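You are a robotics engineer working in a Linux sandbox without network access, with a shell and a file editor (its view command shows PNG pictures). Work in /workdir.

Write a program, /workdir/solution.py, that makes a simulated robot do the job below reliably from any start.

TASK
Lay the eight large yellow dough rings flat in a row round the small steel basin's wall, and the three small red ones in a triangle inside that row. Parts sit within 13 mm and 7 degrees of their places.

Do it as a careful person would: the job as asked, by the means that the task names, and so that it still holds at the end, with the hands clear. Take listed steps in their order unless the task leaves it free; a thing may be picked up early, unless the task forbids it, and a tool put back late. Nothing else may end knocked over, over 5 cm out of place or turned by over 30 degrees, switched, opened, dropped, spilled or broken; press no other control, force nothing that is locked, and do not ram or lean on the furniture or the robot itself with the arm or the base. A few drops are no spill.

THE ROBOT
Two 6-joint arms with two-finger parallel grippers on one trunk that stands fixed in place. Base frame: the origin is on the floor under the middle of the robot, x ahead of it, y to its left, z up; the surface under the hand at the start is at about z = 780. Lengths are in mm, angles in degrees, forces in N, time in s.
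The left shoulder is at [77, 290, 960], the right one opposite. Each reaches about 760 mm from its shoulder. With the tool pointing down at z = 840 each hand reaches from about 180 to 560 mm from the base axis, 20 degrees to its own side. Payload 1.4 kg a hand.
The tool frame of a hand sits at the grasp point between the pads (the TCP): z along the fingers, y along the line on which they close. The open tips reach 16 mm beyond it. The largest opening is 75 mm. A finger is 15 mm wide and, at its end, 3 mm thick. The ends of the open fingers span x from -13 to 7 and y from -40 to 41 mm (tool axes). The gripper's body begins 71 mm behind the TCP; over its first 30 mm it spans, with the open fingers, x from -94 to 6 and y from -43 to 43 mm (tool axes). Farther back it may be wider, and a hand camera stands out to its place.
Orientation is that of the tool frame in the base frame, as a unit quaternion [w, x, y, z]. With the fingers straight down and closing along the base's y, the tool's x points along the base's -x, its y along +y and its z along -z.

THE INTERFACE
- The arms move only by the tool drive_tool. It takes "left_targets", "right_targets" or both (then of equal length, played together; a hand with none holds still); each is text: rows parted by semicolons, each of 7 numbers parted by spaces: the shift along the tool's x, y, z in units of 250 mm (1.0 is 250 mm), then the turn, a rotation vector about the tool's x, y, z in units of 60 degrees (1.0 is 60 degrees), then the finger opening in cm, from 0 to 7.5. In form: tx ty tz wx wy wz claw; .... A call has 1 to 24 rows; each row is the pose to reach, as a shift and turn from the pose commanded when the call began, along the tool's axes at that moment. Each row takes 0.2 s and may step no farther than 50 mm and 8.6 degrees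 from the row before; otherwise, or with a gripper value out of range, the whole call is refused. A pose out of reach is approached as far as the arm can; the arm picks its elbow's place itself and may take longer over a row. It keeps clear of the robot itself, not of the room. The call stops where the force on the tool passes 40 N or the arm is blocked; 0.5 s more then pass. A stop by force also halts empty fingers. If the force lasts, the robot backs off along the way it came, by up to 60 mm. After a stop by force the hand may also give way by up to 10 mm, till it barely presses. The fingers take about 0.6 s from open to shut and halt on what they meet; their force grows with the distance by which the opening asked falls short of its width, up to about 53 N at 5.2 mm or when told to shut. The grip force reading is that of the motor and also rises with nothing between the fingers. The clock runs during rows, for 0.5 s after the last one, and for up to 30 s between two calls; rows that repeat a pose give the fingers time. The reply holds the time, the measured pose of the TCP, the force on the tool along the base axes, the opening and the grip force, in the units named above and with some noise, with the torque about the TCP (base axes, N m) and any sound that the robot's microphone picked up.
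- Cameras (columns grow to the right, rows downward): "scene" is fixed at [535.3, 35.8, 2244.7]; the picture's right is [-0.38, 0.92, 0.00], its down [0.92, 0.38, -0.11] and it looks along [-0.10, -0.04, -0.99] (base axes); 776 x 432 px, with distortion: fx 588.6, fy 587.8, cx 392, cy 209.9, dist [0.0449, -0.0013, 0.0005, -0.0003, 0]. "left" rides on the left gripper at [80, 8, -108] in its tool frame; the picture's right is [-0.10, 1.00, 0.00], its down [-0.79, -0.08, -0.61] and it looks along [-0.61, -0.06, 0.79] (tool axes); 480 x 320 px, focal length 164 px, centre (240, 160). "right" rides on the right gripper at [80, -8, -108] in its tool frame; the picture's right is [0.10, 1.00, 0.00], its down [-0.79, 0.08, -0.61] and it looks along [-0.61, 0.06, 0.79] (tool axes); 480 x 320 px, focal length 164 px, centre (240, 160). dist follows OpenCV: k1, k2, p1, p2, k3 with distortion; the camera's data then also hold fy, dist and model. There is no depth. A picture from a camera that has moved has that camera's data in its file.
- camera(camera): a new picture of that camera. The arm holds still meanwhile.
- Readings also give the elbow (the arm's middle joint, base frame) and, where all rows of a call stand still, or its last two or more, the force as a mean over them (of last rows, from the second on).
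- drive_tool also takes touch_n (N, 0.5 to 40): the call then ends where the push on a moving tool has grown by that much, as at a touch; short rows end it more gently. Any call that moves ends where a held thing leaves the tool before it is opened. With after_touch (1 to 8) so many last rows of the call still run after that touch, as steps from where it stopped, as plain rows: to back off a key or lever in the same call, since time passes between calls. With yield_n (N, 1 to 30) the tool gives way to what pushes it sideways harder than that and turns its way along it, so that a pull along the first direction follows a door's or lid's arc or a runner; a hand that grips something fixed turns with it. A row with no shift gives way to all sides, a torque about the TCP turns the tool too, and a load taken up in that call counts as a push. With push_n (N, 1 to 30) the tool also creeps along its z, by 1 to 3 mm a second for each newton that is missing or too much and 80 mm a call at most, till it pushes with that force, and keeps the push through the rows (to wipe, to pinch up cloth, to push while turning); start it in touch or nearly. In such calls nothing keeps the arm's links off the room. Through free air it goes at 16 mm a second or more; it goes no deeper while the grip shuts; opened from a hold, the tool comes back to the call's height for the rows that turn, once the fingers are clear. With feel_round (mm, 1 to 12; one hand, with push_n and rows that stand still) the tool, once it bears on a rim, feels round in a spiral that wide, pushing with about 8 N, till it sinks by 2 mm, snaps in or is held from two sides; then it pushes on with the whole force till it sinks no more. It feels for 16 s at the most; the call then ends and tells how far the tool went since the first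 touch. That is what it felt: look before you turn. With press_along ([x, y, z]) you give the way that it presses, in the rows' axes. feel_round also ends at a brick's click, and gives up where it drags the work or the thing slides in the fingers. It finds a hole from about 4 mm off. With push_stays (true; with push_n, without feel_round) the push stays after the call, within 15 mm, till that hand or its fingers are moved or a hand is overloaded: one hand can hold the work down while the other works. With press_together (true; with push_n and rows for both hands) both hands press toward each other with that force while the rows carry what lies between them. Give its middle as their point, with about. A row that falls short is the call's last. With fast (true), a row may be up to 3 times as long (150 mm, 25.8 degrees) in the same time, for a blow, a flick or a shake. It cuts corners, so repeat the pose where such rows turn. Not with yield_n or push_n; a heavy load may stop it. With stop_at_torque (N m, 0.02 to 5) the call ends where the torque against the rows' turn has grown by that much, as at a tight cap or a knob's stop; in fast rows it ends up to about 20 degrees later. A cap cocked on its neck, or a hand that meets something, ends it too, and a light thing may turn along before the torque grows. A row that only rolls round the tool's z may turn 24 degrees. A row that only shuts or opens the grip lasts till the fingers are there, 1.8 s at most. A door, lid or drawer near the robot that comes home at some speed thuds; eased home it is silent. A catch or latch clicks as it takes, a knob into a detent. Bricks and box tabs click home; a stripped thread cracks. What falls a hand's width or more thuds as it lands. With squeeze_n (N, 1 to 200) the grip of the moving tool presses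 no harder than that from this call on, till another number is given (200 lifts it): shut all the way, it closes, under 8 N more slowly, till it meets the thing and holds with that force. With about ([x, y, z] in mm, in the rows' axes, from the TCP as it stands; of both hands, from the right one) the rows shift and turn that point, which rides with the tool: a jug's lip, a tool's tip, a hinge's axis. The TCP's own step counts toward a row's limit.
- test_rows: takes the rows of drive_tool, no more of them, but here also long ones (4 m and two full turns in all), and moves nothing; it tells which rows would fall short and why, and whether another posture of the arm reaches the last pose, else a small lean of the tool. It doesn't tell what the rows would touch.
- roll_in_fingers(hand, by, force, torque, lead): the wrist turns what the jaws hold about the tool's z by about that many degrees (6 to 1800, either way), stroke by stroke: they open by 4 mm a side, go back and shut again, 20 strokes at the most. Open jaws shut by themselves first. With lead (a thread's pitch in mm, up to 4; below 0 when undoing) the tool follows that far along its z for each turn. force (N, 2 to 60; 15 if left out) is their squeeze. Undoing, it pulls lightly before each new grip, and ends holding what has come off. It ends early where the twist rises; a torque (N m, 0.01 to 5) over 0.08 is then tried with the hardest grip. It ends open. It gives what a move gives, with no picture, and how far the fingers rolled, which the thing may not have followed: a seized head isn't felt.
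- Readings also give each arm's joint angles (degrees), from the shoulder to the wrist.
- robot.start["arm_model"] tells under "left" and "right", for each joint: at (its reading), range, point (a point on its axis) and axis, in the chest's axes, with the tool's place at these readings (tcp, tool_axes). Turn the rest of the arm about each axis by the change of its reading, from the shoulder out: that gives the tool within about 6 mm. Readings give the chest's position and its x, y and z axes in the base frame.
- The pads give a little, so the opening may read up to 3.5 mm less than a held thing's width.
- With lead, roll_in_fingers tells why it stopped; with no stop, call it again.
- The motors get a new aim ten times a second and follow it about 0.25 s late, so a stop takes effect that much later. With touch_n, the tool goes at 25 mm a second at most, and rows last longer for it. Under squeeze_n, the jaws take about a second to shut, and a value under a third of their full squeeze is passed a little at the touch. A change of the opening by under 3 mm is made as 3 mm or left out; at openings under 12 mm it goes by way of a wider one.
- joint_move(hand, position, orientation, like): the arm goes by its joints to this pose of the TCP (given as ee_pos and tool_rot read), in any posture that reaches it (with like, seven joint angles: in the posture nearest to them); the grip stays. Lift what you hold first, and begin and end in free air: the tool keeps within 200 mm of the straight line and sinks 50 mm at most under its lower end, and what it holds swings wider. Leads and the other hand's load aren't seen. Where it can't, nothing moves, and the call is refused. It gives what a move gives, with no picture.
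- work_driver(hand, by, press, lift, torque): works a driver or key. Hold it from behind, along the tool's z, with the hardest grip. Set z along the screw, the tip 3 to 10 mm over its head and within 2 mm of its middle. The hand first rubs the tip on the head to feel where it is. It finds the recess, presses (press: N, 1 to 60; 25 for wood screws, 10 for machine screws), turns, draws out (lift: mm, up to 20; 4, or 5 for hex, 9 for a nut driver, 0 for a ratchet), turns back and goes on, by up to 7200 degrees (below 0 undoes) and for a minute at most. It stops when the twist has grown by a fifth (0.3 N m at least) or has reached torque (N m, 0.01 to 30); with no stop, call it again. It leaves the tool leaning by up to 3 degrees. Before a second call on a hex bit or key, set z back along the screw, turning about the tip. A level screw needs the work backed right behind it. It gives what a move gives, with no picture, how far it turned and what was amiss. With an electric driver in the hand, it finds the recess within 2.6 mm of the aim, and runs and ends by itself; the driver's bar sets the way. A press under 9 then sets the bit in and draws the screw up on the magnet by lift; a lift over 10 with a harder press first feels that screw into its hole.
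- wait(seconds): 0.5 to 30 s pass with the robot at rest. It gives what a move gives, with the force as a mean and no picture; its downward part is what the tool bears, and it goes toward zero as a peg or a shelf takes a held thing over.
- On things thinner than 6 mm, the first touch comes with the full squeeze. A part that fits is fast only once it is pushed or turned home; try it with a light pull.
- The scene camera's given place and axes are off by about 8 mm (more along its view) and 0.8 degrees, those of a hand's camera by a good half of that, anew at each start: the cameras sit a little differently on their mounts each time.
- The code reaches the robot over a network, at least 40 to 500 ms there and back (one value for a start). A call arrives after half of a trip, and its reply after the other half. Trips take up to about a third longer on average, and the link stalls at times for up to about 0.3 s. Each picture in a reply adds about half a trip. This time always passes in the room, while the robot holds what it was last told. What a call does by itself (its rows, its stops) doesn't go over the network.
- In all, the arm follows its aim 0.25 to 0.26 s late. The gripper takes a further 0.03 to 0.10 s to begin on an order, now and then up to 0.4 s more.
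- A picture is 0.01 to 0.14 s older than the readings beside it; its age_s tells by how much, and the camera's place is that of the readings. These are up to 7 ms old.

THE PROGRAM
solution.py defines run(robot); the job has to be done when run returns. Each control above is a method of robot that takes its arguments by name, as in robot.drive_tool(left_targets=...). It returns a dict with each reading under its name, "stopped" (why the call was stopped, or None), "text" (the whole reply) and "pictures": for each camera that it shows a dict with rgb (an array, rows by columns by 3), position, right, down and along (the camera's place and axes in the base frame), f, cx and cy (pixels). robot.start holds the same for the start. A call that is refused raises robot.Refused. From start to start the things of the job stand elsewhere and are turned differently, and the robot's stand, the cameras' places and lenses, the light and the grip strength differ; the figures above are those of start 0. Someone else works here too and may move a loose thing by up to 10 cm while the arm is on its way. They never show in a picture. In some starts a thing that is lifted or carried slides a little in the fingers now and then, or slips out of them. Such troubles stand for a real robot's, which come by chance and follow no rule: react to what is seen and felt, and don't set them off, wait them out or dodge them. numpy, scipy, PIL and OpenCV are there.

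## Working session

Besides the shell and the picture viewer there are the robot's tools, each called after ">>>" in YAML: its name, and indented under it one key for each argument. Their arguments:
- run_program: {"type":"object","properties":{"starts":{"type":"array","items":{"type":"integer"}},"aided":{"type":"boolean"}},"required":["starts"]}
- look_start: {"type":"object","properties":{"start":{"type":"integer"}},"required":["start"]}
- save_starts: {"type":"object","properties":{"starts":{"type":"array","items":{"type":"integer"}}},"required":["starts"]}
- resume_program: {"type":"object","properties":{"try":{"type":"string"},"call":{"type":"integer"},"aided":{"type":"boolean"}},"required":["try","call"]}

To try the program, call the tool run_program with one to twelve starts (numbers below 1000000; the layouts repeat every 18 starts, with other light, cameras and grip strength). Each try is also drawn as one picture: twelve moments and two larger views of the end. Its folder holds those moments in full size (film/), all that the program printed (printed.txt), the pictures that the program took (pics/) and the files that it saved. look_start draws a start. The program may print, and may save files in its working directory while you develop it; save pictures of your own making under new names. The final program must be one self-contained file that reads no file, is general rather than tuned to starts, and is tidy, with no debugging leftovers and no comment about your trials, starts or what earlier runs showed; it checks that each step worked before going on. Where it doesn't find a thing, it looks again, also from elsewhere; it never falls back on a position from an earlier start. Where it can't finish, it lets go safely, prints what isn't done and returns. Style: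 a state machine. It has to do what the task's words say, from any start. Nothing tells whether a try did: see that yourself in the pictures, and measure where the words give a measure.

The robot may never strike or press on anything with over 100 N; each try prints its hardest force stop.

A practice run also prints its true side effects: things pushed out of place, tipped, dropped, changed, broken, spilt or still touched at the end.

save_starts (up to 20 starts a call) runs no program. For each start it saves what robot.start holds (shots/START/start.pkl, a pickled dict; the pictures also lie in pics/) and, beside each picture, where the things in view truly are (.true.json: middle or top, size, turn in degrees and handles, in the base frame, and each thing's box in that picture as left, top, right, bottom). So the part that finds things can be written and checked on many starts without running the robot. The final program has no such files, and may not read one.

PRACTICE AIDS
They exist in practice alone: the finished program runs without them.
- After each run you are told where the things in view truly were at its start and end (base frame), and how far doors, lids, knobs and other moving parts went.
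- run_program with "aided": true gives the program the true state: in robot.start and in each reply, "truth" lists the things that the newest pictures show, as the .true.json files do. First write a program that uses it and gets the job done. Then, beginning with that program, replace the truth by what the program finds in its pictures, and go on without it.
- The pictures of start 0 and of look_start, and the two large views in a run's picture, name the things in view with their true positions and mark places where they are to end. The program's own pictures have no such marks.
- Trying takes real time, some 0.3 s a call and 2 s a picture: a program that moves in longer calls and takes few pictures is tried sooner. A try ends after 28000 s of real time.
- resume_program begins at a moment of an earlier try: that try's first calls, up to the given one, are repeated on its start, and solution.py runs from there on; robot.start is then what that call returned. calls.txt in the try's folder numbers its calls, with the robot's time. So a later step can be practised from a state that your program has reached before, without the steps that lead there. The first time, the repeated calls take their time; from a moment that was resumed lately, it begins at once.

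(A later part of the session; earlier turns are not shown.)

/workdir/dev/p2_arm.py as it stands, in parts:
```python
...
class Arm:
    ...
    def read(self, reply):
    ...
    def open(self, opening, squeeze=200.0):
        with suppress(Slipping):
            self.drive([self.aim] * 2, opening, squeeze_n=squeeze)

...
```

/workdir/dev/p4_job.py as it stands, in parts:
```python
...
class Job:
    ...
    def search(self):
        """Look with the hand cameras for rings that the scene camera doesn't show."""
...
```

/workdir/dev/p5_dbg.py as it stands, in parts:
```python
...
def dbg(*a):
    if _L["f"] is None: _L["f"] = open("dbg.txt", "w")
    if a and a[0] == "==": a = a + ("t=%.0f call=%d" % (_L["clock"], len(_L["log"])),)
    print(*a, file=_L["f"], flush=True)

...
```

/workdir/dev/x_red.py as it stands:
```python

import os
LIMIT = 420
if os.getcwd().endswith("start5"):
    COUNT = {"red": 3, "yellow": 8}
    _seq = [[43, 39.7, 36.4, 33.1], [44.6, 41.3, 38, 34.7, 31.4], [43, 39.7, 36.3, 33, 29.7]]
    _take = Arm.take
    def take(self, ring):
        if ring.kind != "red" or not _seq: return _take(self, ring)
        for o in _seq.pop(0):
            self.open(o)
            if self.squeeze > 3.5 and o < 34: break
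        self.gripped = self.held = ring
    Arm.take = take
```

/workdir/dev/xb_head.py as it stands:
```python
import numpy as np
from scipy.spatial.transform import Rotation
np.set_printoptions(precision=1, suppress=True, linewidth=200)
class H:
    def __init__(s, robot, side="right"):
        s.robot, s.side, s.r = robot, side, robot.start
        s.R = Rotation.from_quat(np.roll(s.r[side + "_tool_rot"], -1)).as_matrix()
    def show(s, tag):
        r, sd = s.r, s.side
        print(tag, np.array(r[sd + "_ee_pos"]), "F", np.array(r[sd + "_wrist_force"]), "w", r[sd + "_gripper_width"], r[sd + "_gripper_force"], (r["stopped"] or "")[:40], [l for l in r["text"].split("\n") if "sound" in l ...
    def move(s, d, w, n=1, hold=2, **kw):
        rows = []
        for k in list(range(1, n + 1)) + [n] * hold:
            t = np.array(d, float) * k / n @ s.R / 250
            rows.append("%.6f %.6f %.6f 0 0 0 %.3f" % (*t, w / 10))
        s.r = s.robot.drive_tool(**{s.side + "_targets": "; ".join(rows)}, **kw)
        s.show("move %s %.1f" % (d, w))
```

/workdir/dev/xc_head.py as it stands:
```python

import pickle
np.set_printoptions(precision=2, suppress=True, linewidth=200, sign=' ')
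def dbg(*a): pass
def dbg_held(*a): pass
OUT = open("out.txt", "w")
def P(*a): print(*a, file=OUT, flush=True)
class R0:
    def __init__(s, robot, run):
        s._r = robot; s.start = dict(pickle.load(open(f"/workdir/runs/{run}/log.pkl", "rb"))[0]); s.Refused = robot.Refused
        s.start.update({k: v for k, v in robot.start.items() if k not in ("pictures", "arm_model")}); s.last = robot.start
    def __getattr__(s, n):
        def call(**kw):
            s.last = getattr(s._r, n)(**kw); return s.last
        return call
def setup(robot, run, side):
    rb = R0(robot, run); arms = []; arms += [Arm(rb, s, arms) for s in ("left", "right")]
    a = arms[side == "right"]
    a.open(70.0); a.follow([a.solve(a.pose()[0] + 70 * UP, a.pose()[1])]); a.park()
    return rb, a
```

```bash
cd /workdir; ls runs | tr '\n' ' '; echo; ls dev; for d in runs/*; do n=$(grep -c squeeze_n $d/calls.txt 2>/dev/null); z=$(grep squeeze_n $d/calls.txt 2>/dev/null | grep -cE ' 0(\.0+)?[;"'"'"']'); echo -n "$(basename $d):$n/$z "; done; echo; head -c 1200 runs/038_start131/calls.txt
```

```text
002_start1 003_start0 004_start5 004_start9 005_start12 006_start5 007_start5 008_start13 008_start5 009_start5 009_start8 010_start5 010_start8 011_start5 011_start7 012_start5 013_start5 014_start5 015_start5 016_start5 017_start5 018_start11 018_start14 018_start5 018_start7 019_start7 020_start7 021_start11 022_start7 023_start7 024_start7 025_start11 026_start11 027_start11 028_start11 029_start11 030_start11 031_start11 032_start11 033_start0 033_start11 033_start14 033_start5 033_start7 033_start9 034_start0 035_start113 035_start131 035_start23 035_start41 035_start5 035_start59 035_start77 035_start95 036_start113 037_start113 037_start41 037_start5 038_start113 038_start131 038_start23 038_start41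 038_start5 038_start59 038_start77 038_start95 
a.py
an_aim.py
an_block.py
an_drift.py
an_drift2.py
an_grip.py
an_lag.py
an_lag2.py
an_lag3.py
an_model.py
an_pinch.py
an_pnp.py
an_reset.py
an_stroke.py
an_touch.py
arm0.py
arm1.py
build.sh
calib0.py
calib1.py
ex_pnp.py
ex_rec.py
exp1.py
exp2.py
exp3.py
exp4.py
exp5.py
exp6.py
kin.py
lagstat.py
mont.py
old
p0_head.py
p1_vision.py
p2_arm.py
p3_plan.py
p4_job.py
p5_dbg.py
replay.py
slots
t_board.py
t_finger.py
t_kin.py
t_plan.py
t_rim.py
t_scene.py
t_table.py
t_tmp.py
v_edge.py
v_hand.py
v_mask.py
v_rim.py
vis0.py
x_close.py
x_red.py
xb_head.py
xc_head.py
002_start1:/0 003_start0:0/0 004_start5:0/0 004_start9:0/0 005_start12:0/0 006_start5:0/0 007_start5:0/0 008_start13:0/0 008_start5:0/0 009_start5:0/0 009_start8:0/0 010_start5:0/0 010_start8:0/0 011_start5:0/0 011_start7:0/0 012_start5:0/0 013_start5:0/0 014_start5:0/0 015_start5:0/0 016_start5:0/0 017_start5:0/0 018_start11:0/0 018_start14:0/0 018_start5:0/0 018_start7:0/0 019_start7:0/0 020_start7:0/0 021_start11:0/0 022_start7:0/0 023_start7:0/0 024_start7:0/0 025_start11:0/0 026_start11:0/0 027_start11:0/0 028_start11:0/0 029_start11:0/0 030_start11:0/0 031_start11:0/0 032_start11:0/0 033_start0:0/0 033_start11:0/0 033_start14:0/0 033_start5:0/0 033_start7:0/0 033_start9:0/0 034_start0:0/0 035_start113:0/0 035_start131:0/0 035_start23:0/0 035_start41:0/0 035_start5:0/0 035_start59:0/0 035_start77:0/0 035_start95:0/0 036_start113:0/0 037_start113:0/0 037_start41:0/0 037_start5:0/0 038_start113:0/0 038_start131:0/0 038_start23:0/0 038_start41:0/0 038_start5:0/0 038_start59:0/0 038_start77:0/0 038_start95:0/0 
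1 3.3 s drive_tool
2 5.4 s joint_move
3 8.7 s drive_tool
4 10.1 s joint_move
5 10.4 s camera
6 17.4 s drive_tool
7 21.6 s drive_tool
8 21.8 s camera
9 23.5 s drive_tool
10 23.9 s camera
11 25.7 s drive_tool
12 29.9 s drive_tool
13 30.1 s camera
14 31.8 s drive_tool
15 32.1 s camera
16 34.3 s drive_tool
17 39.8 s drive_tool
18 42.0 s drive_tool
19 42.2 s camera
20 43.9 s drive_tool
21 44.2 s camera
22 46.5 s drive_tool
23 51.7 s drive_tool
24 51.9 s camera
25 55.7 s drive_tool
26 57.9 s joint_move
27 63.4 s drive_tool
28 67.4 s drive_tool
29 67.7 s camera
30 69.3 s drive_tool
31 69.6 s camera
32 71.6 s drive_tool
33 77.2 s drive_tool
34 78.5 s drive_tool
35 78.8 s camera
36 80.5 s drive_tool
37 80.8 s camera
38 82.8 s drive_tool
39 88.5 s drive_tool
40 90.5 s drive_tool
41 90.8 s camera
42 92.4 s drive_tool
43 92.7 s camera
44 94.7 s drive_tool
45 98.8 s drive_tool
46 99.1 s camera
47 100.8 s drive_tool
48 101.0 s camera
49 104.8 s drive_tool
50 106.7 s joint_move
51 107.0 s camera
52 109.6 s drive_tool
53 115.1 s drive_tool
54 119.1 s drive_tool
55 119.4 s camera
56 121.5 s drive_tool
57 121.8 s camera
58 123.8 s drive_tool
59 124.0 s camera
60 125.5 s drive_tool
61 127.7 s drive_t
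```

```bash
cd /workdir/dev; grep -n "squeeze" exp*.py ex_*.py x_red.py xb_head.py xc_head.py arm0.py arm1.py | head -40; cd ..; cat runs/004_start5/printed.txt | head -60; ls runs/004_start5
```

```text
exp3.py:36:            r=a.send([a.cmd],0,squeeze_n=sq);P('grip',r['clock'],a.width,r[a.side+'_gripper_force'])
exp4.py:29:                e=a.move(tcp(ring,h),R,grip=op,hold=3,learn=h>0,squeeze_n=200)
exp4.py:34:            if mode=='A': k=dict(squeeze_n=3);G(0,**k);pic(a,mode+'1');W()
exp4.py:35:            if mode=='B': G(0,squeeze_n=2);W();pic(a,mode+'1');G(a.width-0.5);W()
exp4.py:36:            if mode=='C': G(0,8,squeeze_n=1);pic(a,mode+'1');W()
exp4.py:37:            if mode=='D': G(0,squeeze_n=3);pic(a,mode+'1');W()
exp4.py:38:            if mode=='E': G(0,squeeze_n=1.5);pic(a,mode+'1');W()
exp4.py:40:            if mode=='G': G(9,squeeze_n=2);pic(a,mode+'1');W()
exp5.py:24:                e=a.move(tcp(ring,h),R,grip=25,hold=3,learn=h>0,squeeze_n=200)
exp5.py:32:            t0=a.r['clock'];a.send([a.cmd],g0,squeeze_n=sq);st(t0);p0=a.p.copy()
ex_rec.py:12:        r=data[1][m.fake.i-1][2]; e['j1']=self.joints.copy(); e['force']=r.get(self.side+'_wrist_force'); e['width']=self.width; e['squeeze']=self.squeeze; e['read']=r.get(self.side+'_joint angles'); rec.append(e)
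x_red.py:12:            if self.squeeze > 3.5 and o < 34: break
right [ 300 -400 1000] [-19.4   6.4  93.3  80.3  90.  -19.4] [-0.  -0.7  0.8 -0.3  0.5 -0.7] [-2.8 -1.3 -0.4]
left [400 250 950] [ 8.3 25.9 79.4 74.6 90.   0. ] [-0.3 -0.7  1.2  0.9 -0.2  0.9] [-8.3  2.5  0.4]
left [400 250 900] [ 8.3 27.3 88.8 63.8 90.   0. ] [-0.3 -0.9 -0.5  1.  -0.2  0.9] [-0.3  1.2  7.9]
left [400 250 850] [ 8.3 30.7 95.7 53.7 90.   0. ] [-0.3 -1.  -0.5  1.  -0.2  0.8] [0.7 1.  7.7]
left [420 250 850] [ 7.9 34.7 89.1 56.2 90.   0. ] [ 0.  -1.3  1.1 -1.  -0.1  0.6] [ 0.3 -0.7  3.6]
left [440 250 850] [ 7.5 39.  82.  59.  90.   0. ] [ 0.2 -1.4  1.  -0.9 -0.1  0.5] [ 0.4 -2.2  4.8]
left [420 250 850] [ 7.9 34.7 89.1 56.2 90.   0. ] [ 0.   2.1 -0.6  1.  -0.1  0.5] [-4.8  0.2 -9.1]
left [400 250 850] [ 8.3 30.7 95.7 53.7 90.   0. ] [-0.3  2.  -1.   1.2 -0.1  0.5] [-3.4  1.7 -7.3]
left [400 270 850] [ 5.  30.2 96.4 53.4 90.   0. ] [ 0.3  1.9 -0.8  1.2 -0.1  0.5] [-4.2 -1.7 -7.2]
left [400 290 850] [ 1.7 30.  96.8 53.3 90.   0. ] [ 0.2  2.  -0.8  1.  -0.1  0.5] [-3.7 -1.7 -7.8]
left [400 270 850] [ 5.  30.2 96.4 53.4 90.   0. ] [-0.2  1.7 -0.4  1.  -0.1  0.5] [-5.1  1.  -7.5]
left [400 250 850] [ 8.3 30.7 95.7 53.7 90.   0. ] [-0.1  1.2  0.3  0.7 -0.1  0.4] [-7.2  1.3 -7.4]
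left [400 250 900] [ 8.3 27.3 88.8 63.8 90.   0. ] [-0.   1.3  0.5 -1.  -0.1  0.4] [ -0.1   0.2 -10.1]
left [400 250 870] [ 13.1  26.7  96.9  56.4  90.  -40.3] [-0.2  1.8 -0.7  1.1 -0.1  1. ] [-4.1  1.4 -6.9]
left [400 250 870] [ 15.6  20.7 105.6  53.7  90.  -82.7] [-0.2  1.7 -0.8  1.1 -0.1  0.8] [-3.2  1.9 -6.2]
left [400 250 870] [ 8.3 29.1 93.2 57.7 90.   0. ] [ 0.4 -1.5  1.3 -1.3 -0.1 -0.9] [-0.4 -1.5  2.8]
left [400 250 870] [ 3.6 26.7 96.9 56.4 90.  40.3] [ 0.2  0.8 -1.1 -0.1 -0.1 -0.8] [ 4.2 -1.1 -1. ]
left [400 250 870] [  1.   20.7 105.6  53.7  90.   82.7] [ 0.4  1.6 -0.5  0.9 -0.1 -0.6] [-4.1 -2.4 -6.9]
left [480 250 870] [ 6.8 27.9 94.9 37.2 90.   0. ] [-0.3 -1.3  1.1  1.2 -0.1  0.8] [-9.2  2.1  3.2]
left [520 250 880] [ 6.2 27.7 95.4 26.9 90.   0. ] [ 0.  -1.1  0.6  1.3 -0.1  0.7] [-6.8  0.   3.8]
left [520 250 880] [ 12.8  22.5 108.6  19.1  93.3 -84.3] [-0.3  1.8 -0.8  1.  -0.8  0.9] [ -2.8   0.5 -12.4]
left [520 250 880] [ -0.4  22.5 108.5  19.1  86.7  84.3] [ 0.3  1.7 -0.6  0.9  1.  -0.7] [ -2.7   0.  -12.2]
left [500  50 890] [29.6 47.  58.9 54.2 90.   0. ] [ 0.3 -1.7  1.2 -1.6 -0.8  0.7] [-0.5 -6.4  8.7]
left [540   0 900] [32.  46.8 61.1 37.  90.   0. ] [-0.1 -1.5 -0.9  1.5 -0.6  0.8] [-1.2 -0.8 17.3]
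left [540   0 900] [26.7 39.3 79.9 25.9 86.9 85.6] [ 0.1  2.  -0.7  1.1  0.9 -0.7] [ -1.9   2.6 -17.5]
left [540   0 900] [ 37.3  39.3  80.   25.9  93.1 -85.6] [-0.2  1.9 -0.7  1.  -1.   0.7] [ -2.2   1.8 -16.4]
left [350 150 880] [27.3 24.8 97.2 57.9 90.   0. ] [ 0.1  1.8 -0.6 -1.1  0.9 -0.7] [ 6.5  0.1 -8.1]
left [300 300 880] [ -0.    7.2 120.3  52.5  90.    0. ] [-0.1  1.2 -0.7  0.8  0.5 -0.4] [-1.2  2.5 -1.9]
left [400 400 880] [-16.4  30.8  88.3  61.   90.    0. ] [-0.2 -1.6  1.4 -1.3  0.4 -0.3] [-1.   2.2  3.3]
left [400 250 850] [ 8.3 30.7 95.7 53.7 90.   0. ] [ 0.4 -1.  -0.8  1.  -0.2 -0.5] [ 1.2 -2.5  9. ]
left [ 340.   60. 1060.] [ 40.6 -19.8 121.3  18.5  90.    0. ] [-0.2  0.2 -1.   1.5 -0.7 -0.5] [-1.1  0.2  1.5]
no ik right [423.46203018 -11.5048047  950.35898385] 67.77469343172892
no ik right [423.46203018 -11.5048047  950.35898385] 77.1248533553972
no ik right [423.46203018 -11.5048047  950.35898385] 10.774150144247162
no ik right [423.46203018 -11.5048047  950.35898385] 52.13924842079424
no ik right [423.46203018 -11.5048047  950.35898385] 10.832503056764224
bundle.pkl
cal.pkl
calls.txt
film
film.png
log.pkl
pics
printed.txt
solution.py
```

```bash
cd /workdir; for s in 131 59; do echo == $s; grep -E "CLOSE|transfer" runs/038_start$s/dbg.txt | cut -c1-110 | awk '{printf "%s |", $0; if (NR%3==0) print ""}' | sed 's/    CLOSE//g' | head -50; cat runs/038_start$s/printed.txt; done
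```

```text
== 131
  transfer right red [ 452.  -350.9  797. ] tilt 0 -> [475.8 -39.9 789. ]  cost 0.0 slant 0 wrist [ -3.3  -1.9 | red 38.8/0.6 33.2/2.5! | red 39.1/0.0 33.2/2.0! |
 red 39.1/0.0 33.1/2.2! | red 39.0/0.0 32.7/2.3! h32.7/2.8 | red 38.6/0.1 32.5/3.0! |
 red 39.5/0.0 33.6/1.8 | red 38.6/0.1 32.7/2.4! | red 38.6/0.1 32.3/3.2! h32.3/3.1 |
 red 39.3/0.1 32.9/2.2 | red 39.0/0.1 33.1/2.6! | red 39.0/0.0 33.1/1.8! |
 red 39.0/0.1 32.7/2.8! h32.7/2.4 | red 38.8/0.0 32.7/2.1 | red 38.8/0.1 32.9/2.9! |
 red 38.8/0.0 32.7/2.5! | red 38.8/0.1 32.5/3.0! h32.5/2.4 | red 38.6/0.1 32.9/1.6 |
 red 39.0/0.1 32.7/2.8! | red 38.8/0.0 32.7/3.1! | red 38.6/0.0 32.7/2.4 h32.7/2.0 |
 red 38.8/0.1 32.7/3.1! | red 38.6/0.0 32.7/2.3 | red 38.8/0.1 32.7/2.5! |
 red 38.6/0.1 32.7/2.7 h32.7/3.0 | red 38.6/0.0 32.5/2.3! | red 39.5/0.0 32.9/1.6 |
 red 39.0/0.2 32.9/1.9 | red 39.0/0.1 32.7/2.7! h32.7/2.6 | red 38.6/0.1 32.3/2.2! |
 red 39.3/0.1 33.1/2.8! | red 39.0/0.1 32.7/2.4! | red 38.8/0.1 33.1/1.9! h33.1/1.9 |
  transfer right red [ 442.9 -458.1  797. ] tilt 0 -> [475.8 -84.1 789. ]  cost 0.0 slant 0 wrist [ -3.2  -1.4 | red 39.0/0.1 32.9/2.3! | red 39.0/0.0 32.9/2.1! |
 red 39.0/0.0 32.3/2.6! | red 39.3/0.1 33.1/2.6! h33.1/1.7 | red 39.0/0.0 32.7/2.3! |
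 red 38.8/0.1 32.1/2.7! | red 39.1/0.0 33.1/1.7! | red 39.0/0.0 32.7/2.2! h32.7/2.0 |
 red 38.8/0.1 32.7/2.5! | red 38.8/0.1 32.5/2.6! | red 38.6/0.0 32.5/2.5 |
 red 38.6/0.2 32.5/2.3! h32.7/3.1 | red 38.6/0.1 32.5/2.4 | red 39.3/0.2 33.4/1.3 |
 red 39.5/0.0 33.1/1.6! | red 39.0/0.0 32.7/2.1! h32.7/2.3 | red 38.8/0.1 31.9/3.4! |
 red 39.0/0.1 32.7/1.9! | red 38.8/0.0 32.5/2.2! | red 38.6/0.1 32.5/1.8 h32.5/2.3 |
 red 38.6/0.1 31.7/3.5! | red 38.8/0.1 32.7/2.2! | red 38.8/0.0 32.5/2.3! |
 red 39.5/0.1 33.2/1.5! h33.2/2.0 | red 39.1/0.1 32.9/2.2! | red 38.8/0.2 32.9/2.3! |
 red 39.0/0.1 32.7/2.4! | red 38.6/0.0 32.5/2.3! h32.5/2.5 | red 39.5/0.0 33.6/1.8! |
 red 38.6/0.2 31.9/2.8! | red 39.0/0.2 32.9/1.8! | red 39.0/0.2 32.9/1.9 h32.9/2.4 |
  transfer left yellow [517.3 387.6 797. ] tilt 0 -> [413.6 -62.  789. ]  cost 0.0 slant 0 wrist [  0.6  -0.9  | yellow 54.0/0.1 46.4/2.9! | yellow 54.3/0.1 47.1/2.6! |
 yellow 54.1/0.1 46.2/3.1! | yellow 54.1/0.1 45.8/3.2! h45.0/2.6! | yellow 54.1/0.0 46.0/3.0! |
 yellow 53.8/0.0 45.8/2.8! | yellow 53.8/0.1 46.9/2.2! | yellow 54.0/0.1 46.2/2.7! h45.0/3.9! |
 yellow 54.1/0.0 47.5/3.5! | yellow 53.6/0.0 45.0/3.4! | yellow 53.6/0.1 46.4/2.5 |
 yellow 54.3/0.1 47.7/3.5! h47.9/3.5 | yellow 53.8/0.2 46.4/3.0! | yellow 54.3/0.0 46.2/3.1! |
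 yellow 54.1/0.0 46.7/3.6 | yellow 53.8/0.1 45.8/3.2! h44.6/3.1 | yellow 53.6/0.0 45.8/3.0! |
 yellow 53.8/0.0 46.2/2.5! | yellow 54.1/0.0 46.7/3.3! | yellow 53.6/0.2 46.2/2.3! h46.2/2.9 |
 yellow 54.1/0.0 46.0/3.0! | yellow 54.5/0.2 47.7/2.9! |  transfer left yellow [435.7 381.7 797. ] tilt 0 -> [435.5  -8.9 789. ]  cost 0.0 slant 0 wrist [ 0.6 -0.6 24 |
 yellow 54.0/0.9 48.3/1.9 | yellow 54.0/0.0 46.7/1.2! | yellow 53.8/0.0 46.4/1.9! |
 yellow 54.3/0.2 47.1/1.4! h47.1/1.0 | yellow 54.1/0.0 46.2/1.9! | yellow 54.1/0.2 46.9/1.7! |
 yellow 54.0/0.0 46.7/1.8! | yellow 53.8/0.0 46.2/2.3! h46.4/1.7 | yellow 54.1/0.2 46.9/2.1! |
 yellow 54.0/0.1 46.7/2.0! | yellow 53.8/0.0 46.4/2.4! | yellow 54.1/0.0 46.9/1.6! h46.9/1.3 |
 yellow 54.0/0.1 47.1/1.5! | yellow 54.1/0.1 46.5/1.1! | yellow 53.6/0.0 46.9/4.7! |
 yellow 53.8/0.1 46.2/1.4! h46.2/1.6 | yellow 54.1/0.0 46.5/1.4 | yellow 53.6/0.0 46.4/1.8! |
 yellow 54.1/0.0 46.4/1.7 | yellow 54.3/0.1 47.3/1.7! h47.3/0.8 | yellow 54.3/0.0 46.5/1.4 |
 yellow 54.5/0.0 47.1/1.3 |METHOD 3
clock 501
== 59
  transfer right red [ 408.6 -377.6  797. ] tilt 0 -> [427.5 -62.5 789. ]  cost 0.0 slant 0 wrist [ -2.6  -0.7 | red 39.0/0.1 33.6/0.0! | red 38.6/0.0 33.2/1.2 |
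 red 39.2/0.1 34.2/0.0 | red 39.2/0.0 34.4/0.2 h34.4/1.0 | red 39.4/0.0 34.4/0.3 |
 red 39.4/0.1 34.4/0.7 | red 39.6/0.0 34.4/0.0 | red 39.6/0.1 34.4/0.0 h34.4/0.1 |
 red 39.6/0.0 34.4/0.1 | red 39.6/0.0 34.4/0.1 | red 39.6/0.2 34.4/0.2 |
 red 39.6/0.1 34.4/0.1 h34.4/0.0 | red 39.6/0.0 34.4/0.0 | red 39.6/0.1 34.4/0.1 |
 red 39.6/0.0 34.4/0.0 | red 39.6/0.0 34.4/0.0 h34.4/0.0 | red 39.6/0.1 34.4/0.2 |
 red 39.6/0.1 34.4/0.1 | red 39.6/0.3 34.4/0.1 | red 39.6/0.1 34.4/0.1 h34.4/0.1 |
 red 39.6/0.0 34.4/0.0 | red 39.6/0.0 34.4/0.1 | red 39.6/0.1 34.4/0.0 |
 red 39.6/0.1 34.4/0.0 h34.4/0.0 | red 39.6/0.1 34.4/0.1 | red 39.6/0.0 34.4/0.0 |
 red 39.6/0.0 34.4/0.0 | red 39.6/0.1 34.4/0.1 h34.4/0.0 | red 39.6/0.0 34.4/0.1 |
 red 39.6/0.2 34.4/0.0 | red 39.6/0.1 34.4/0.1 | red 39.6/0.1 34.4/0.1 h34.4/0.0 |
  transfer right red [ 397.3 -485.4  797. ] tilt 0 -> [ 427.5 -106.7  789. ]  cost 0.0 slant 0 wrist [-2.3 -0. | red 39.6/0.0 34.8/1.4 | red 38.8/0.0 34.0/1.2 |
 red 39.0/0.0 32.2/3.2! | red 39.2/0.1 32.4/3.4! h32.4/2.9 | red 39.4/0.1 32.6/2.6! |
 red 38.6/0.1 33.6/3.7! | red 38.8/0.0 33.8/1.1 | red 38.8/0.1 34.0/0.5 h34.0/0.0 |
 red 39.0/0.0 34.0/0.3 | red 39.0/0.1 34.0/0.0 | red 39.0/0.0 34.0/0.1 |
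 red 39.0/0.0 34.0/0.1 h34.0/0.0 | red 39.0/0.0 34.0/0.0 | red 39.0/0.0 34.0/0.0 |
 red 39.0/0.1 34.0/0.2 | red 39.0/0.0 34.0/0.1 h34.0/0.0 | red 39.0/0.0 34.0/0.0 |
 red 39.0/0.0 34.0/0.1 | red 39.0/0.3 34.0/0.2 | red 39.0/0.0 34.0/0.1 h34.0/0.1 |
 red 39.0/0.1 34.0/0.0 | red 39.0/0.1 34.0/0.0 | red 39.0/0.1 34.0/0.0 |
 red 39.0/0.0 34.0/0.2 h34.0/0.1 | red 39.0/0.1 34.0/0.0 | red 39.0/0.0 34.0/0.0 |
 red 39.0/0.1 34.0/0.1 | red 39.0/0.0 34.0/0.1 h34.0/0.1 | red 39.0/0.0 34.0/0.0 |
 red 39.0/0.0 34.0/0.1 | red 39.0/0.0 34.0/0.0 | red 39.0/0.1 34.0/0.0 h34.0/0.1 |
  transfer left yellow [459.6 368.7 797. ] tilt 0 -> [365.2 -84.6 789. ]  cost 0.0 slant 0 wrist [-0.1 -0.2 88 | yellow 54.2/0.0 46.8/2.0! | yellow 53.6/0.1 46.2/2.4! |
 yellow 54.2/0.1 48.2/2.4! | yellow 54.4/0.1 48.6/0.8 h48.4/1.0 | yellow 53.6/0.1 47.6/1.0 |
 yellow 53.6/0.1 46.2/1.9! | yellow 54.0/0.0 46.8/1.4! | yellow 53.6/0.0 46.0/2.0! h46.0/1.9 |
 yellow 54.0/0.0 48.4/0.5! | yellow 54.4/0.1 48.6/1.1 | yellow 53.6/0.0 47.6/1.4 |
 yellow 53.6/0.0 46.0/1.8! h46.0/1.8 | yellow 54.0/0.1 48.2/1.1 | yellow 54.0/0.1 46.2/1.7! |
 yellow 54.2/0.0 46.4/1.0! | yellow 54.4/0.1 48.8/1.0 h48.8/0.9 | yellow 53.8/0.0 45.4/6.0! |
 yellow 53.6/0.0 47.8/0.8 | yellow 53.8/0.0 47.8/0.7 | yellow 54.0/0.1 48.0/0.6 h48.0/1.1 |
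 yellow 54.0/0.1 48.4/1.2 | yellow 54.0/0.1 48.0/1.2 |  transfer left yellow [376.8 362.2 797. ] tilt 0 -> [387.1 -31.6 789. ]  cost 0.1 slant 0 wrist [ 0.4 -0.4 56 |
 yellow 54.0/0.0 46.8/2.6! | yellow 54.0/0.0 48.2/1.9 | yellow 54.2/0.0 46.8/2.6! |
 yellow 54.0/0.1 48.2/1.8 h48.2/1.8 | yellow 54.2/0.1 46.8/2.2! | yellow 54.0/0.1 47.6/0.1! |
 yellow 54.0/0.1 46.2/2.4! | yellow 54.2/0.0 47.8/4.0! h48.0/0.0 | yellow 54.4/0.0 48.2/0.1! |
 yellow 54.2/0.0 46.8/1.3 | yellow 53.8/0.0 47.6/5.0! | yellow 54.0/0.1 48.2/0.1! h48.2/1.4 |
 yellow 54.0/0.0 46.8/1.6! | yellow 53.6/0.1 45.8/1.9! | yellow 53.6/0.1 46.2/1.7 |
 yellow 54.2/0.1 46.4/1.5 h46.6/1.3 | yellow 53.6/0.0 47.6/1.3 | yellow 53.6/0.1 46.2/0.7 |
 yellow 54.2/0.1 49.2/0.3 | yellow 53.6/0.0 45.8/1.7! h45.6/0.4 | yellow 53.6/0.0 46.2/2.0! |
 yellow 54.2/0.1 46.6/2.0! |METHOD 3
clock 553
```

```bash
cd /workdir; for r in 006_start5 007_start5 008_start5 009_start5 010_start5 011_start5 012_start5; do echo "== $r"; grep -c "" runs/$r/printed.txt; done; cat dev/exp5.py; for r in 007_start5 008_start5 008_start13; do echo "== $r"; head -50 runs/$r/printed.txt | cut -c1-200; done
```

```text
== 006_start5
8
== 007_start5
0
== 008_start5
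8
== 009_start5
24
== 010_start5
12
== 011_start5
9
== 012_start5
12
def run(robot):
    np.set_printoptions(precision=1,suppress=True,linewidth=160)
    log=[];L=Arm(robot,'left',log);Rr=Arm(robot,'right',log)
    f=open('out.txt','w')
    def P(*a): print(*a,file=f,flush=True)
    def pic(a,tag):
        r=a.call('camera',tag,camera=a.side);return View(r['pictures'][a.side]),r
    def near(r,c):
        T=[t for t in r['truth'] if 'dough ring' in t['name']]
        if not T: return None
        t=min(T,key=lambda t:norm(np.array(t['centre'])-c));return t['centre'],t['tilt']
    try:
        for a,sg in ((Rr,-1),(L,1)):
            p=np.array([300,sg*420.,1000]);a.move(p,a.ori(p,0,0))
        r=L.call('camera','scene',camera='scene');T=r['truth']
        Y=[t for t in T if 'yellow dough ring' in t['name']]+[t for t in T if 'red dough ring' in t['name']]
        first=abs(Y[0]['centre'][0]-394)+abs(Y[0]['centre'][1]-383)<4
        modes=[(10.5,200),(10,200),(9.5,200),(9,200),(8.5,200),(8,200),(7.5,200),(7,200),(10.5,200),(10,200),(9,200)] if first else [(10,2),(9.5,2),(9,2),(8.5,2),(8,2),(9,4),(9.5,4),(9,3),(10,2),(9.5,3),(9,2)]
        for t,(g0,sq) in zip(Y,modes):
            kind='yellow' if 'yellow' in t['name'] else 'red';a=L if kind=='yellow' else Rr
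            c=np.array(t['centre']);R=a.ori(c,np.clip((apart(c,a.K.pt[0])-400)/5,3,30),0);ring=Ring(kind,c.copy());out=[]
            def tcp(ring,h): return ring.centre+R[:,1]*ring.radius+UP*(h-5)-R@np.array([3,0,16.])
            for h in (60,35,14,0):
                e=a.move(tcp(ring,h),R,grip=25,hold=3,learn=h>0,squeeze_n=200)
                if h==60: continue
                if h==0:
                    if norm(e)>2.5: e=a.move(tcp(ring,h),R,hold=3,learn=False)
                    continue
                v,r=pic(a,'pick%d'%h);g=locate_ring(v,Ring(kind,ring.centre),20,(10,10,10))
                if g is not None: ring=g
            def st(t0): out.append('%.1fs %.1f/%.1f'%(a.r['clock']-t0,a.width,a.force))
            t0=a.r['clock'];a.send([a.cmd],g0,squeeze_n=sq);st(t0);p0=a.p.copy()
            t0=a.r['clock'];a.move(p0+[0,0,30],R);st(t0)
            t0=a.r['clock'];a.move(p0+[-40,40,40],R@Rz(40));st(t0)
            t0=a.r['clock'];a.move(p0+[0,0,30],R);st(t0)
            v,r=pic(a,'lift %s %s'%(g0,sq));n1=near(r,c+[0,0,30])
            t0=a.r['clock'];a.move(p0+[0,0,2],R,learn=False);st(t0)
            a.send([a.cmd],20);a.move(a.p+[0,0,50],R);v,r=pic(a,'after');P(kind,g0,sq,e,out,n1,near(r,c))
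    finally:
        pickle.dump((robot.start,log),open('log.pkl','wb'))
== 007_start5
== 008_start5
drive_tool stopped in row 4 (left hand): the held thing left the tool; the commanded pose is now the measured one
drive_tool stopped in row 5 (left hand): the held thing left the tool; the commanded pose is now the measured one
drive_tool stopped in row 2 (left hand): the held thing left the tool; the commanded pose is now the measured one
drive_tool stopped in row 4 (left hand): the force on the tool passed its limit at 40 N (the readings are from after the stop); the commanded pose is now the measured one
drive_tool stopped in row 3 (left hand): the held thing left the tool; the commanded pose is now the measured one
drive_tool stopped in row 3 (left hand): the held thing left the tool; the commanded pose is now the measured one
drive_tool stopped in row 4 (right hand): the held thing left the tool; the commanded pose is now the measured one
drive_tool stopped in row 4 (right hand): the held thing left the tool; the commanded pose is now the measured one
== 008_start13
drive_tool stopped in row 1 (left hand): the held thing left the tool; the commanded pose is now the measured one
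drive_tool stopped in row 3 (left hand): the force on the tool passed its limit at 40 N (the readings are from after the stop); the commanded pose is now the measured one
drive_tool stopped in row 1 (left hand): the held thing left the tool; the commanded pose is now the measured one
drive_tool stopped in row 4 (left hand): the held thing left the tool; the commanded pose is now the measured one
drive_tool stopped in row 7 (left hand): the held thing left the tool; the commanded pose is now the measured one
drive_tool stopped in row 4 (right hand): the held thing left the tool; the commanded pose is now the measured one
```

```bash
cd /workdir; for r in 006_start5 007_start5 008_start5 008_start13 009_start5 009_start8 010_start5 010_start8 011_start5 012_start5; do echo "== $r"; ls runs/$r | tr '\n' ' '; echo; head -30 runs/$r/out.txt | cut -c1-230; done
```

```text
== 006_start5
calls.txt film film.png log.pkl out.txt pics printed.txt solution.py 
right 75 75.0 0.1
right 50 50.1 0.0
right 26 26.0 0.0
right 14 14.0 0.2
right 0 0.0 39.4
left 75 75.0 0.1
left 50 50.1 0.0
left 26 26.0 0.1
left 14 14.0 0.1
left 0 0.0 39.0
RING yellow [391. 114. 797.] 4
45 err [-1.6  1.6 -1.3] (array([393.2, 112.7, 796.1]), array([-0., -0.,  1.]), np.float64(0.88)) ([391.0, 114.0, 797.0], 0, [54.0, 54.0, 10.0]) [-1.2, 0.3, 1.9]
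14 err [-1.2  0.   0.8] (array([392.9, 112.3, 797. ]), array([-0., -0.,  1.]), np.float64(0.81)) ([391.0, 114.0, 797.0], 0, [54.0, 54.0, 10.0]) [-0.2, -0.2, 1.5]
0 err [ 1.  -0.9  1.1] (array([392.7, 111.9, 797.2]), array([-0.,  0.,  1.]), np.float64(0.75)) ([391.0, 114.0, 797.0], 0, [54.0, 54.0, 10.0]) [-0.3, 0.9, 1.1]
grip 59.4 10.7 2.7
grip 61.4 5.3 2.3
([398.0, 111.0, 798.0], 2, [54.0, 54.0, 10.0])
lift 6.0 ([399.0, 110.0, 849.0], 2, [54.0, 54.0, 10.0]) None
carried 100 6.0 ([454.0, 7.0, 856.0], 8, [54.0, 54.0, 10.0]) [455.   9. 788.]
low 6.0 ([452.0, 8.0, 795.0], 8, [54.0, 54.0, 10.0])
down 2 [-1.6  0.1  0.8] 6.0 ([453.0, 8.0, 792.0], 8, [54.0, 54.0, 10.0]) [-4.8, 3.2, 0.8]
down -3 [-1.   0.1  4.1] 6.1 ([453.0, 8.0, 791.0], 5, [54.0, 54.0, 10.0]) [-0.5, 1.0, 2.9]
released 18.1 ([454.0, 8.0, 789.0], 1, [54.0, 54.0, 10.0])
left ([454.0, 8.0, 789.0], 1, [54.0, 54.0, 10.0]) r 73.00684899377592 81.6
RING yellow [517. 127. 797.] 2
45 err [-0.5  1.6 -2.6] (array([519.9, 125.1, 794.5]), array([-0.,  0.,  1.]), np.float64(0.91)) ([517.0, 127.0, 797.0], 0, [54.0, 54.0, 10.0]) [-5.6, 1.7, -0.4]
14 err [-4.8 -0.  -9. ] (array([519.4, 122.9, 796.5]), array([-0.,  0.,  1.]), np.float64(0.74)) ([517.0, 127.0, 797.0], 0, [54.0, 54.0, 10.0]) [-0.2, -0.3, 1.2]
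0 err [-0.8  1.8 -0.6] (array([519.6, 124.1, 795.8]), array([-0.,  0.,  1.]), np.float64(0.76)) ([517.0, 127.0, 797.0], 0, [54.0, 54.0, 10.0]) [-6.4, 2.8, 1.4]
grip 95.5 11.4 1.9
grip 96.9 11.3 1.1
== 007_start5
calls.txt film film.png log.pkl out.txt pics printed.txt solution.py 
RING A [394. 383. 797.]
[-2.9 -0.1  1.7]
    grip 0 x1 {'squeeze_n': 3} dt 2.0 11.2 2.7
    wait dt 2.4 11.1 2.1
    wait dt 1.8 11.1 1.4
    lift dt 1.9 6.9 35.5
([399.0, 383.0, 827.0], 1)
    down dt 2.6 6.4 5.4
    grip 26 x2 {} dt 1.4 26.3 0.1
([396.0, 382.0, 797.0], 0)
RING B [394. 299. 797.]
[-2.  -0.5  0.6]
    grip 0 x1 {'squeeze_n': 2} dt 2.0 11.7 1.6
    wait dt 1.9 11.6 1.8
    wait dt 1.8 11.6 2.0
    grip 11.1 x1 {} dt 2.9 11.4 1.3
    wait dt 1.8 11.4 0.9
    wait dt 1.8 11.4 0.6
    lift dt 1.9 11.4 1.2
([401.0, 297.0, 827.0], 0)
    down dt 2.1 11.4 0.5
    grip 26 x2 {} dt 1.4 26.4 0.0
([399.0, 298.0, 797.0], 0)
RING C [402. 215. 797.]
[1.  0.3 1. ]
    grip 0 x8 {'squeeze_n': 1} dt 7.2 17.6 0.6
    wait dt 2.4 13.7 1.0
    wait dt 1.9 13.7 0.9
    lift dt 1.8 7.5 24.5
([409.0, 213.0, 826.0], 1)
== 008_start5
calls.txt film film.png log.pkl out.txt pics printed.txt solution.py 
yellow 10.5 200 [-1.5 -0.6  1.4] ['1.2s 11.1/2.9', '1.7s 10.9/1.9', '2.8s 10.9/1.9', '2.8s 10.9/1.4', '2.2s 10.9/1.8'] ([401.0, 384.0, 826.0], 1) ([395.0, 383.0, 797.0], 0)
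yellow 10 200 [ 0.4 -0.7  1.1] ['1.2s 10.9/5.5', '1.7s 10.4/3.3', '2.8s 10.4/2.9', '2.9s 10.4/3.3', '2.2s 10.4/3.6'] ([400.0, 305.0, 824.0], 1) ([394.0, 304.0, 797.0], 0)
yellow 9.5 200 [1.5 2.2 1.6] ['1.2s 10.1/7.2', '1.8s 9.6/4.1', '2.8s 9.6/4.2', '2.9s 9.5/4.0', '2.1s 9.8/4.5'] ([408.0, 220.0, 813.0], 2) ([403.0, 221.0, 797.0], 0)
yellow 9 200 [ 0.9  0.3 -0.6] ['1.3s 10.7/7.0', '1.9s 9.8/0.0', '2.8s 8.8/0.0', '2.9s 8.8/0.1', '2.2s 8.8/0.5'] ([394.0, 115.0, 797.0], 1) ([391.0, 115.0, 796.0], 1)
yellow 8.5 200 [1.7 3.6 0.6] ['1.2s 9.5/8.7', '1.9s 9.1/7.3', '2.9s 9.0/6.8', '2.8s 9.0/7.0', '2.2s 9.0/6.5'] ([484.0, 395.0, 829.0], 1) ([486.0, 394.0, 797.0], 0)
yellow 8 200 [ 0.9 -0.8  1.6] ['1.2s 9.6/18.7', '1.2s 8.1/2.1', '2.9s 8.1/2.2', '3.1s 8.1/2.3', '2.1s 7.9/1.6'] ([482.0, 312.0, 798.0], 2) ([482.0, 312.0, 797.0], 1)
yellow 7.5 200 [-0.8 -1.2  0.2] ['1.3s 8.8/20.1', '1.5s 7.8/0.0', '2.8s 7.8/0.1', '2.9s 7.8/0.0', '2.1s 7.7/0.1'] ([487.0, 215.0, 797.0], 1) ([486.0, 211.0, 797.0], 1)
yellow 7 200 [-10.6  -0.5   1. ] ['1.3s 8.7/20.1', '2.0s 7.2/0.0', '2.9s 4.3/26.0', '3.5s 7.3/0.0', '2.1s 7.2/0.0'] ([508.0, 133.0, 797.0], 0) ([511.0, 129.0, 797.0], 0)
red 10.5 200 [ 1.2 -4.6  9.7] ['1.2s 10.1/0.7', '1.9s 10.1/0.1', '2.8s 10.1/0.1', '2.9s 10.1/0.1', '2.1s 10.1/0.2'] ([423.0, -356.0, 796.0], 0) ([424.0, -357.0, 796.0], 0)
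red 10 200 [ 1.1  1.4 11.8] ['1.3s 10.1/0.7', '1.8s 9.9/0.0', '2.9s 9.9/0.1', '2.9s 9.9/0.1', '2.4s 9.9/0.1'] ([412.0, -462.0, 797.0], 0) ([412.0, -462.0, 797.0], 0)
red 9 200 [ 1.4 -9.5  4.7] ['1.2s 10.3/11.5', '1.7s 8.5/1.5', '2.9s 9.2/5.1', '2.2s 9.1/5.6', '3.5s 9.1/4.6'] ([335.0, -476.0, 813.0], 91) ([314.0, -467.0, 784.0], 178)
== 008_start13
calls.txt film film.png log.pkl out.txt pics printed.txt solution.py 
yellow 10 2 [1.1 1.  1.4] ['1.6s 10.0/35.4', '0.6s 10.0/2.9', '2.6s 10.4/5.0', '2.9s 10.2/3.4', '1.4s 10.4/5.4'] ([298.0, 462.0, 791.0], 6) ([297.0, 459.0, 785.0], 0)
yellow 9.5 2 [-13.   -6.6  -8.2] ['5.5s 16.2/3.2', '1.9s 12.4/0.6', '2.6s 8.0/0.0', '2.6s 8.0/0.1', '1.2s 8.0/0.2'] ([317.0, 361.0, 796.0], 33) ([309.0, 350.0, 793.0], 23)
yellow 9 2 [ 7.1 -0.8  6.9] ['2.3s 9.6/0.1', '1.5s 9.6/0.0', '2.6s 9.6/0.1', '2.6s 9.6/0.1', '1.5s 9.6/0.1'] ([364.0, 289.0, 797.0], 0) ([364.0, 289.0, 797.0], 0)
yellow 8.5 2 [ 2.6 -1.2  2.4] ['2.1s 12.0/2.4', '1.6s 9.0/1.8', '2.6s 9.0/1.7', '2.6s 9.0/1.6', '1.7s 9.0/1.6'] ([368.0, 197.0, 833.0], 0) ([369.0, 196.0, 797.0], 1)
yellow 8 2 [-2.7 -2.4 -0.3] ['2.3s 8.4/0.1', '1.5s 8.4/0.1', '2.6s 8.4/0.0', '2.6s 8.4/0.0', '1.5s 8.4/0.0'] ([437.0, 489.0, 797.0], 0) ([437.0, 489.0, 797.0], 0)
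yellow 9 4 [1.7 1.2 2.1] ['1.5s 10.4/5.9', '1.4s 10.0/3.4', '2.6s 10.0/3.3', '2.6s 10.0/3.8', '1.6s 10.0/3.7'] ([478.0, 378.0, 830.0], 1) ([480.0, 376.0, 797.0], 0)
yellow 9.5 4 [ 1.5 -1.4  1. ] ['1.6s 10.6/4.7', '1.7s 9.6/3.2', '2.6s 10.0/0.1', '2.6s 10.0/0.1', '1.5s 10.0/0.1'] ([478.0, 285.0, 797.0], 1) ([478.0, 284.0, 796.0], 1)
yellow 9 3 [ 2.6 -0.2  1.8] ['1.6s 10.8/3.6', '1.5s 10.4/1.8', '2.6s 10.4/2.0', '2.6s 9.6/0.2', '1.9s 9.6/0.0'] ([470.0, 214.0, 797.0], 0) ([470.0, 214.0, 797.0], 0)
red 10 2 [ 8.1 -0.7 12.7] ['2.0s 12.6/2.1', '1.3s 8.8/0.1', '2.6s 8.8/0.2', '2.6s 8.8/0.1', '1.5s 9.2/2.3'] ([418.0, -188.0, 793.0], 35) ([419.0, -187.0, 793.0], 31)
red 9.5 3 [-4.2 -2.3 16.6] ['2.3s 10.4/29.7', '1.4s 10.4/4.4', '2.6s 10.4/4.2', '2.6s 10.4/4.5', '1.6s 10.2/3.8'] ([401.0, -247.0, 820.0], 39) ([402.0, -248.0, 793.0], 33)
red 9 2 [ 0.1 -1.   7.3] ['5.5s 14.2/3.0', '1.9s 9.4/0.1', '2.6s 9.4/0.1', '2.6s 9.4/0.1', '1.4s 9.2/0.1'] ([393.0, -308.0, 791.0], 25) ([393.0, -308.0, 791.0], 25)
== 009_start5
calls.txt dbg.txt film film.png log.pkl pics pnp.pkl printed.txt rec.pkl solution.py 
== 009_start8
calls.txt dbg.txt film film.png log.pkl pics pnp.pkl printed.txt rec.pkl solution.py 
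== 010_start5
calls.txt film film.png pics printed.txt solution.py 
== 010_start8
calls.txt film film.png pics printed.txt solution.py 
== 011_start5
calls.txt dbg.txt film film.png log.pkl pics printed.txt solution.py 
== 012_start5
calls.txt film film.png printed.txt solution.py head: cannot open 'runs/009_start5/out.txt' for reading: No such file or directory
head: cannot open 'runs/009_start8/out.txt' for reading: No such file or directory
head: cannot open 'runs/010_start5/out.txt' for reading: No such file or directory
head: cannot open 'runs/010_start8/out.txt' for reading: No such file or directory
head: cannot open 'runs/011_start5/out.txt' for reading: No such file or directory
head: cannot open 'runs/012_start5/out.txt' for reading: No such file or directory
```

```bash
cd /workdir; cat > dev/an_close.py <<'E'
import re,sys,glob,numpy as np
for d in sorted(glob.glob('/workdir/runs/038_*')):
    m=re.search(r'METHOD (\d)',open(d+'/printed.txt').read()).group(1)
    if m not in sys.argv[1]: continue
    print('=====',d[-12:],'method',m)
    line=[]
    for l in open(d+'/dbg.txt'):
        if 'transfer' in l: print(' | '.join(line)); line=[]; print('--',l.split()[2])
        if 'CLOSE' in l: line.append(' '.join(x for x in l.split()[3:] if x[0]!='h'))
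    print(' | '.join(line))
E
python dev/an_close.py 0 | cut -c1-900
```

```text
===== /038_start23 method 0

-- red
38.4/1.2 35.3/0.0! | 38.2/0.0 35.3/0.6 | 38.4/0.2 35.5/1.0 | 38.4/0.0 35.5/0.5 | 37.7/0.0 34.8/1.1 | 37.9/0.0 35.0/0.9 | 37.9/0.1 35.8/0.1 | 37.9/0.1 35.0/0.8 | 37.9/0.1 35.8/0.1 | 37.9/0.0 35.0/0.9 | 37.9/0.0 35.8/0.0 | 37.9/0.0 35.0/1.1 | 37.9/0.2 35.8/0.1 | 37.9/0.0 34.8/0.5 | 37.9/0.0 35.0/0.1 | 37.9/0.0 35.0/0.1 | 37.9/0.0 35.0/0.0 | 37.9/0.1 35.0/0.0 | 37.9/0.1 35.0/0.1 | 37.9/0.0 35.0/0.0 | 37.9/0.1 35.0/0.1 | 37.9/0.0 35.0/0.0 | 37.9/0.1 35.0/0.0 | 37.9/0.2 35.0/0.0 | 37.9/0.0 35.0/0.0 | 37.9/0.0 35.0/0.0 | 37.9/0.0 35.0/0.0 | 37.9/0.1 35.0/0.1 | 37.9/0.1 35.0/0.0 | 37.9/0.0 35.0/0.1 | 37.9/0.1 35.0/0.1 | 37.9/0.0 35.0/0.0
-- red
37.9/0.0 33.4/2.2! | 38.4/0.1 35.5/0.7 | 38.4/0.0 35.5/0.4 | 37.4/0.2 32.9/1.7! | 37.9/0.1 35.0/0.5 | 37.9/0.1 33.1/1.4! | 38.2/0.0 35.3/0.4! | 38.2/0.1 35.3/0.0 | 38.2/0.1 35.3/0.0 | 38.2/0.0 35.3/0.0 | 38.2/0.1 35.3/0.1 | 38.2/0.0 35.3/0.1 | 38.2/0.0 35.3/0.1 | 38.2/0.0 35.3/0.1 | 38.2/0.0 35.3/0.0 | 38.2/0.1 35.3/0.0 | 38.2/0.1 35.3/0.0 | 38.2/0.1 35.3/0.0 | 38.2/0.1 35.3/0.0 | 38.2/0.0 35.3/0.0 | 38.2/0.0 35.3/0.0 | 38.2/0.0 35.3/0.1 | 38.2/0.0 35.3/0.1 | 38.2/0.1 35.3/0.1 | 38.2/0.0 35.3/0.0 | 38.2/0.1 35.3/0.1 | 38.2/0.1 35.3/0.0 | 38.2/0.0 35.3/0.1 | 38.2/0.0 35.3/0.1 | 38.2/0.0 35.3/0.0 | 38.2/0.0 35.3/0.0 | 38.2/0.2 35.3/0.0
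-- yellow
52.3/1.2 48.5/1.8! | 51.8/1.3 48.2/1.4! | 52.6/1.5 48.7/1.5! | 51.8/0.0 48.5/2.0! | 52.6/0.8 49.0/1.3! | 52.1/1.1 48.5/1.3 | 52.8/0.1 49.0/1.3! | 52.3/1.2 48.5/1.4! | 50.9/0.1 47.5/1.9! | 51.8/0.9 48.2/1.3! | 52.3/0.9 48.7/1.1! | 44.2/11.0 42.2/6.2 | 52.3/0.1 48.5/1.0! | 50.9/0.1 47.5/2.0! | 51.8/1.7 48.0/1.5! | 52.1/0.1 48.5/1.3! | 52.3/0.0 48.7/0.1 | 52.3/0.0 49.4/0.7 | 51.6/0.0 48.7/1.0 | 51.6/0.1 41.8/5.6! | 52.3/0.0 49.4/1.1 | 51.6/0.0 48.7/1.6
-- yellow
51.4/0.2 48.0/1.6! | 52.1/0.7 48.5/1.4! | 51.6/0.7 48.0/1.9! | 51.1/4.4! 47.5/2.9! | 51.6/0.0! 48.0/1.4! | 52.3/1.1 48.5/1.9! | 46.3/22.7 43.7/9.9 | 52.3/0.1 49.4/0.1 | 52.3/0.0 49.4/0.1 | 52.3/0.2 49.4/0.1 | 52.3/0.0 49.4/0.1 | 52.3/0.0 49.4/0.0 | 52.3/0.0 49.4/0.1 | 52.3/0.2 49.4/0.0 | 52.3/0.1 49.4/0.0 | 52.3/0.1 49.4/0.0 | 52.3/0.1 49.4/0.0 | 52.3/0.1 49.4/0.1 | 52.3/0.1 49.4/0.1 | 52.3/0.0 49.4/0.0 | 52.3/0.0 49.4/0.0 | 52.3/0.0 49.4/0.0
===== /038_start41 method 0

-- red
38.1/0.0 35.2/1.4 | 38.2/0.0 35.4/1.5 | 38.4/0.0 35.5/0.9 | 37.6/0.1 28.4/7.0! | 38.4/0.0 35.4/0.0 | 38.4/0.0 35.4/0.0 | 38.4/0.0 35.4/0.0 | 38.4/0.1 35.4/0.1 | 38.4/0.0 35.4/0.2 | 38.4/0.0 35.4/0.0 | 38.4/0.1 35.4/0.1 | 38.4/0.1 35.4/0.0 | 38.4/0.1 35.4/0.1 | 38.4/0.1 35.4/0.1 | 38.4/0.0 35.4/0.1 | 38.4/0.0 35.4/0.0 | 38.4/0.2 35.4/0.1 | 38.4/0.1 35.4/0.1 | 38.4/0.0 35.4/0.0 | 38.4/0.0 35.4/0.0 | 38.4/0.1 35.4/0.1 | 38.4/0.2 35.4/0.0 | 38.4/0.1 35.4/0.0 | 38.4/0.0 35.4/0.0 | 38.4/0.0 35.4/0.0 | 38.4/0.0 35.4/0.2 | 38.4/0.0 35.4/0.2 | 38.4/0.0 35.4/0.1 | 38.4/0.1 35.4/0.0 | 38.4/0.0 35.4/0.1 | 38.4/0.1 35.4/0.2 | 38.4/0.0 35.4/0.0
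-- red
38.4/0.1 35.5/0.1 | 38.4/0.1 35.4/0.0! | 38.2/0.0 35.4/0.9 | 38.2/0.1 35.4/0.8 | 38.2/0.0 35.4/0.1 | 38.4/0.0 35.5/0.4 | 38.4/0.2 35.5/0.2 | 38.4/0.2 35.5/0.2 | 37.6/0.1 34.7/0.1 | 37.6/0.1 34.7/0.7 | 37.7/0.1 34.9/0.1 | 37.7/0.1 32.5/1.9 | 37.7/0.1 34.9/0.0 | 37.9/0.0 34.9/0.1 | 37.9/0.1 35.0/0.0 | 38.1/0.0 35.0/0.2 | 38.1/0.0 35.2/0.3 | 38.2/0.2 35.4/0.8 | 38.2/0.1 35.4/0.6 | 38.4/0.1 35.4/0.0 | 38.4/0.0 35.4/0.0 | 38.4/0.0 35.4/0.0 | 38.4/0.1 35.4/0.0 | 38.4/0.1 35.4/0.0 | 38.4/0.1 35.4/0.1 | 38.4/0.1 35.4/0.1 | 38.4/0.0 35.4/0.0 | 38.4/0.0 35.4/0.1 | 38.4/0.0 35.4/0.1 | 38.4/0.0 35.4/0.0 | 38.4/0.0 35.4/0.1 | 38.4/0.0 35.4/0.0
-- yellow
52.0/0.3 48.5/1.4! | 52.5/0.1 49.0/1.7! | 52.0/0.5 48.5/1.6! | 52.5/0.1 48.8/1.6! | 52.9/0.1 50.0/0.7 | 52.0/0.6 48.5/1.4! | 52.5/1.2 48.8/1.7! | 51.9/0.0 48.3/1.9! | 52.2/0.4 48.5/1.6! | 51.7/0.5 47.9/2.4! | 52.0/0.6 48.5/1.4! | 52.4/0.2 48.6/1.5! | 51.9/0.9 48.1/1.4! | 51.7/0.0 49.1/0.1! | 52.0/0.0 49.5/0.9! | 52.4/0.0 49.5/0.8 | 52.5/0.0 49.6/0.5 | 51.7/0.1 48.6/0.5! | 51.7/0.1 48.8/1.1 | 51.9/0.0 49.0/0.5 | 52.0/0.0 49.1/0.1 | 52.0/0.0 48.8/0.3!
-- yellow
52.0/1.6 48.3/1.7! | 52.5/1.4 48.8/1.4! | 51.5/0.0 48.6/0.0! | 51.7/0.0 48.8/1.4 | 51.9/0.0 49.0/1.3 | 52.0/0.0 49.1/0.9 | 52.2/0.1 49.5/1.4 | 52.4/0.0 49.6/0.1! | 52.4/0.1 49.1/0.0 | 52.2/0.0 49.3/0.0 | 52.4/0.1 49.5/1.1! | 52.4/0.1 49.5/0.4 | 51.5/0.2 48.6/0.5 | 51.7/0.0 48.8/1.0! | 51.9/0.0 49.0/0.2 | 51.9/0.1 49.0/0.2! | 52.0/0.1 49.1/0.3 | 52.0/0.0 43.9/3.5! | 51.7/0.0 48.3/0.2! | 52.4/0.0 49.3/0.1 | 52.4/0.1 49.5/0.6 | 52.4/0.0 49.5/0.4
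```

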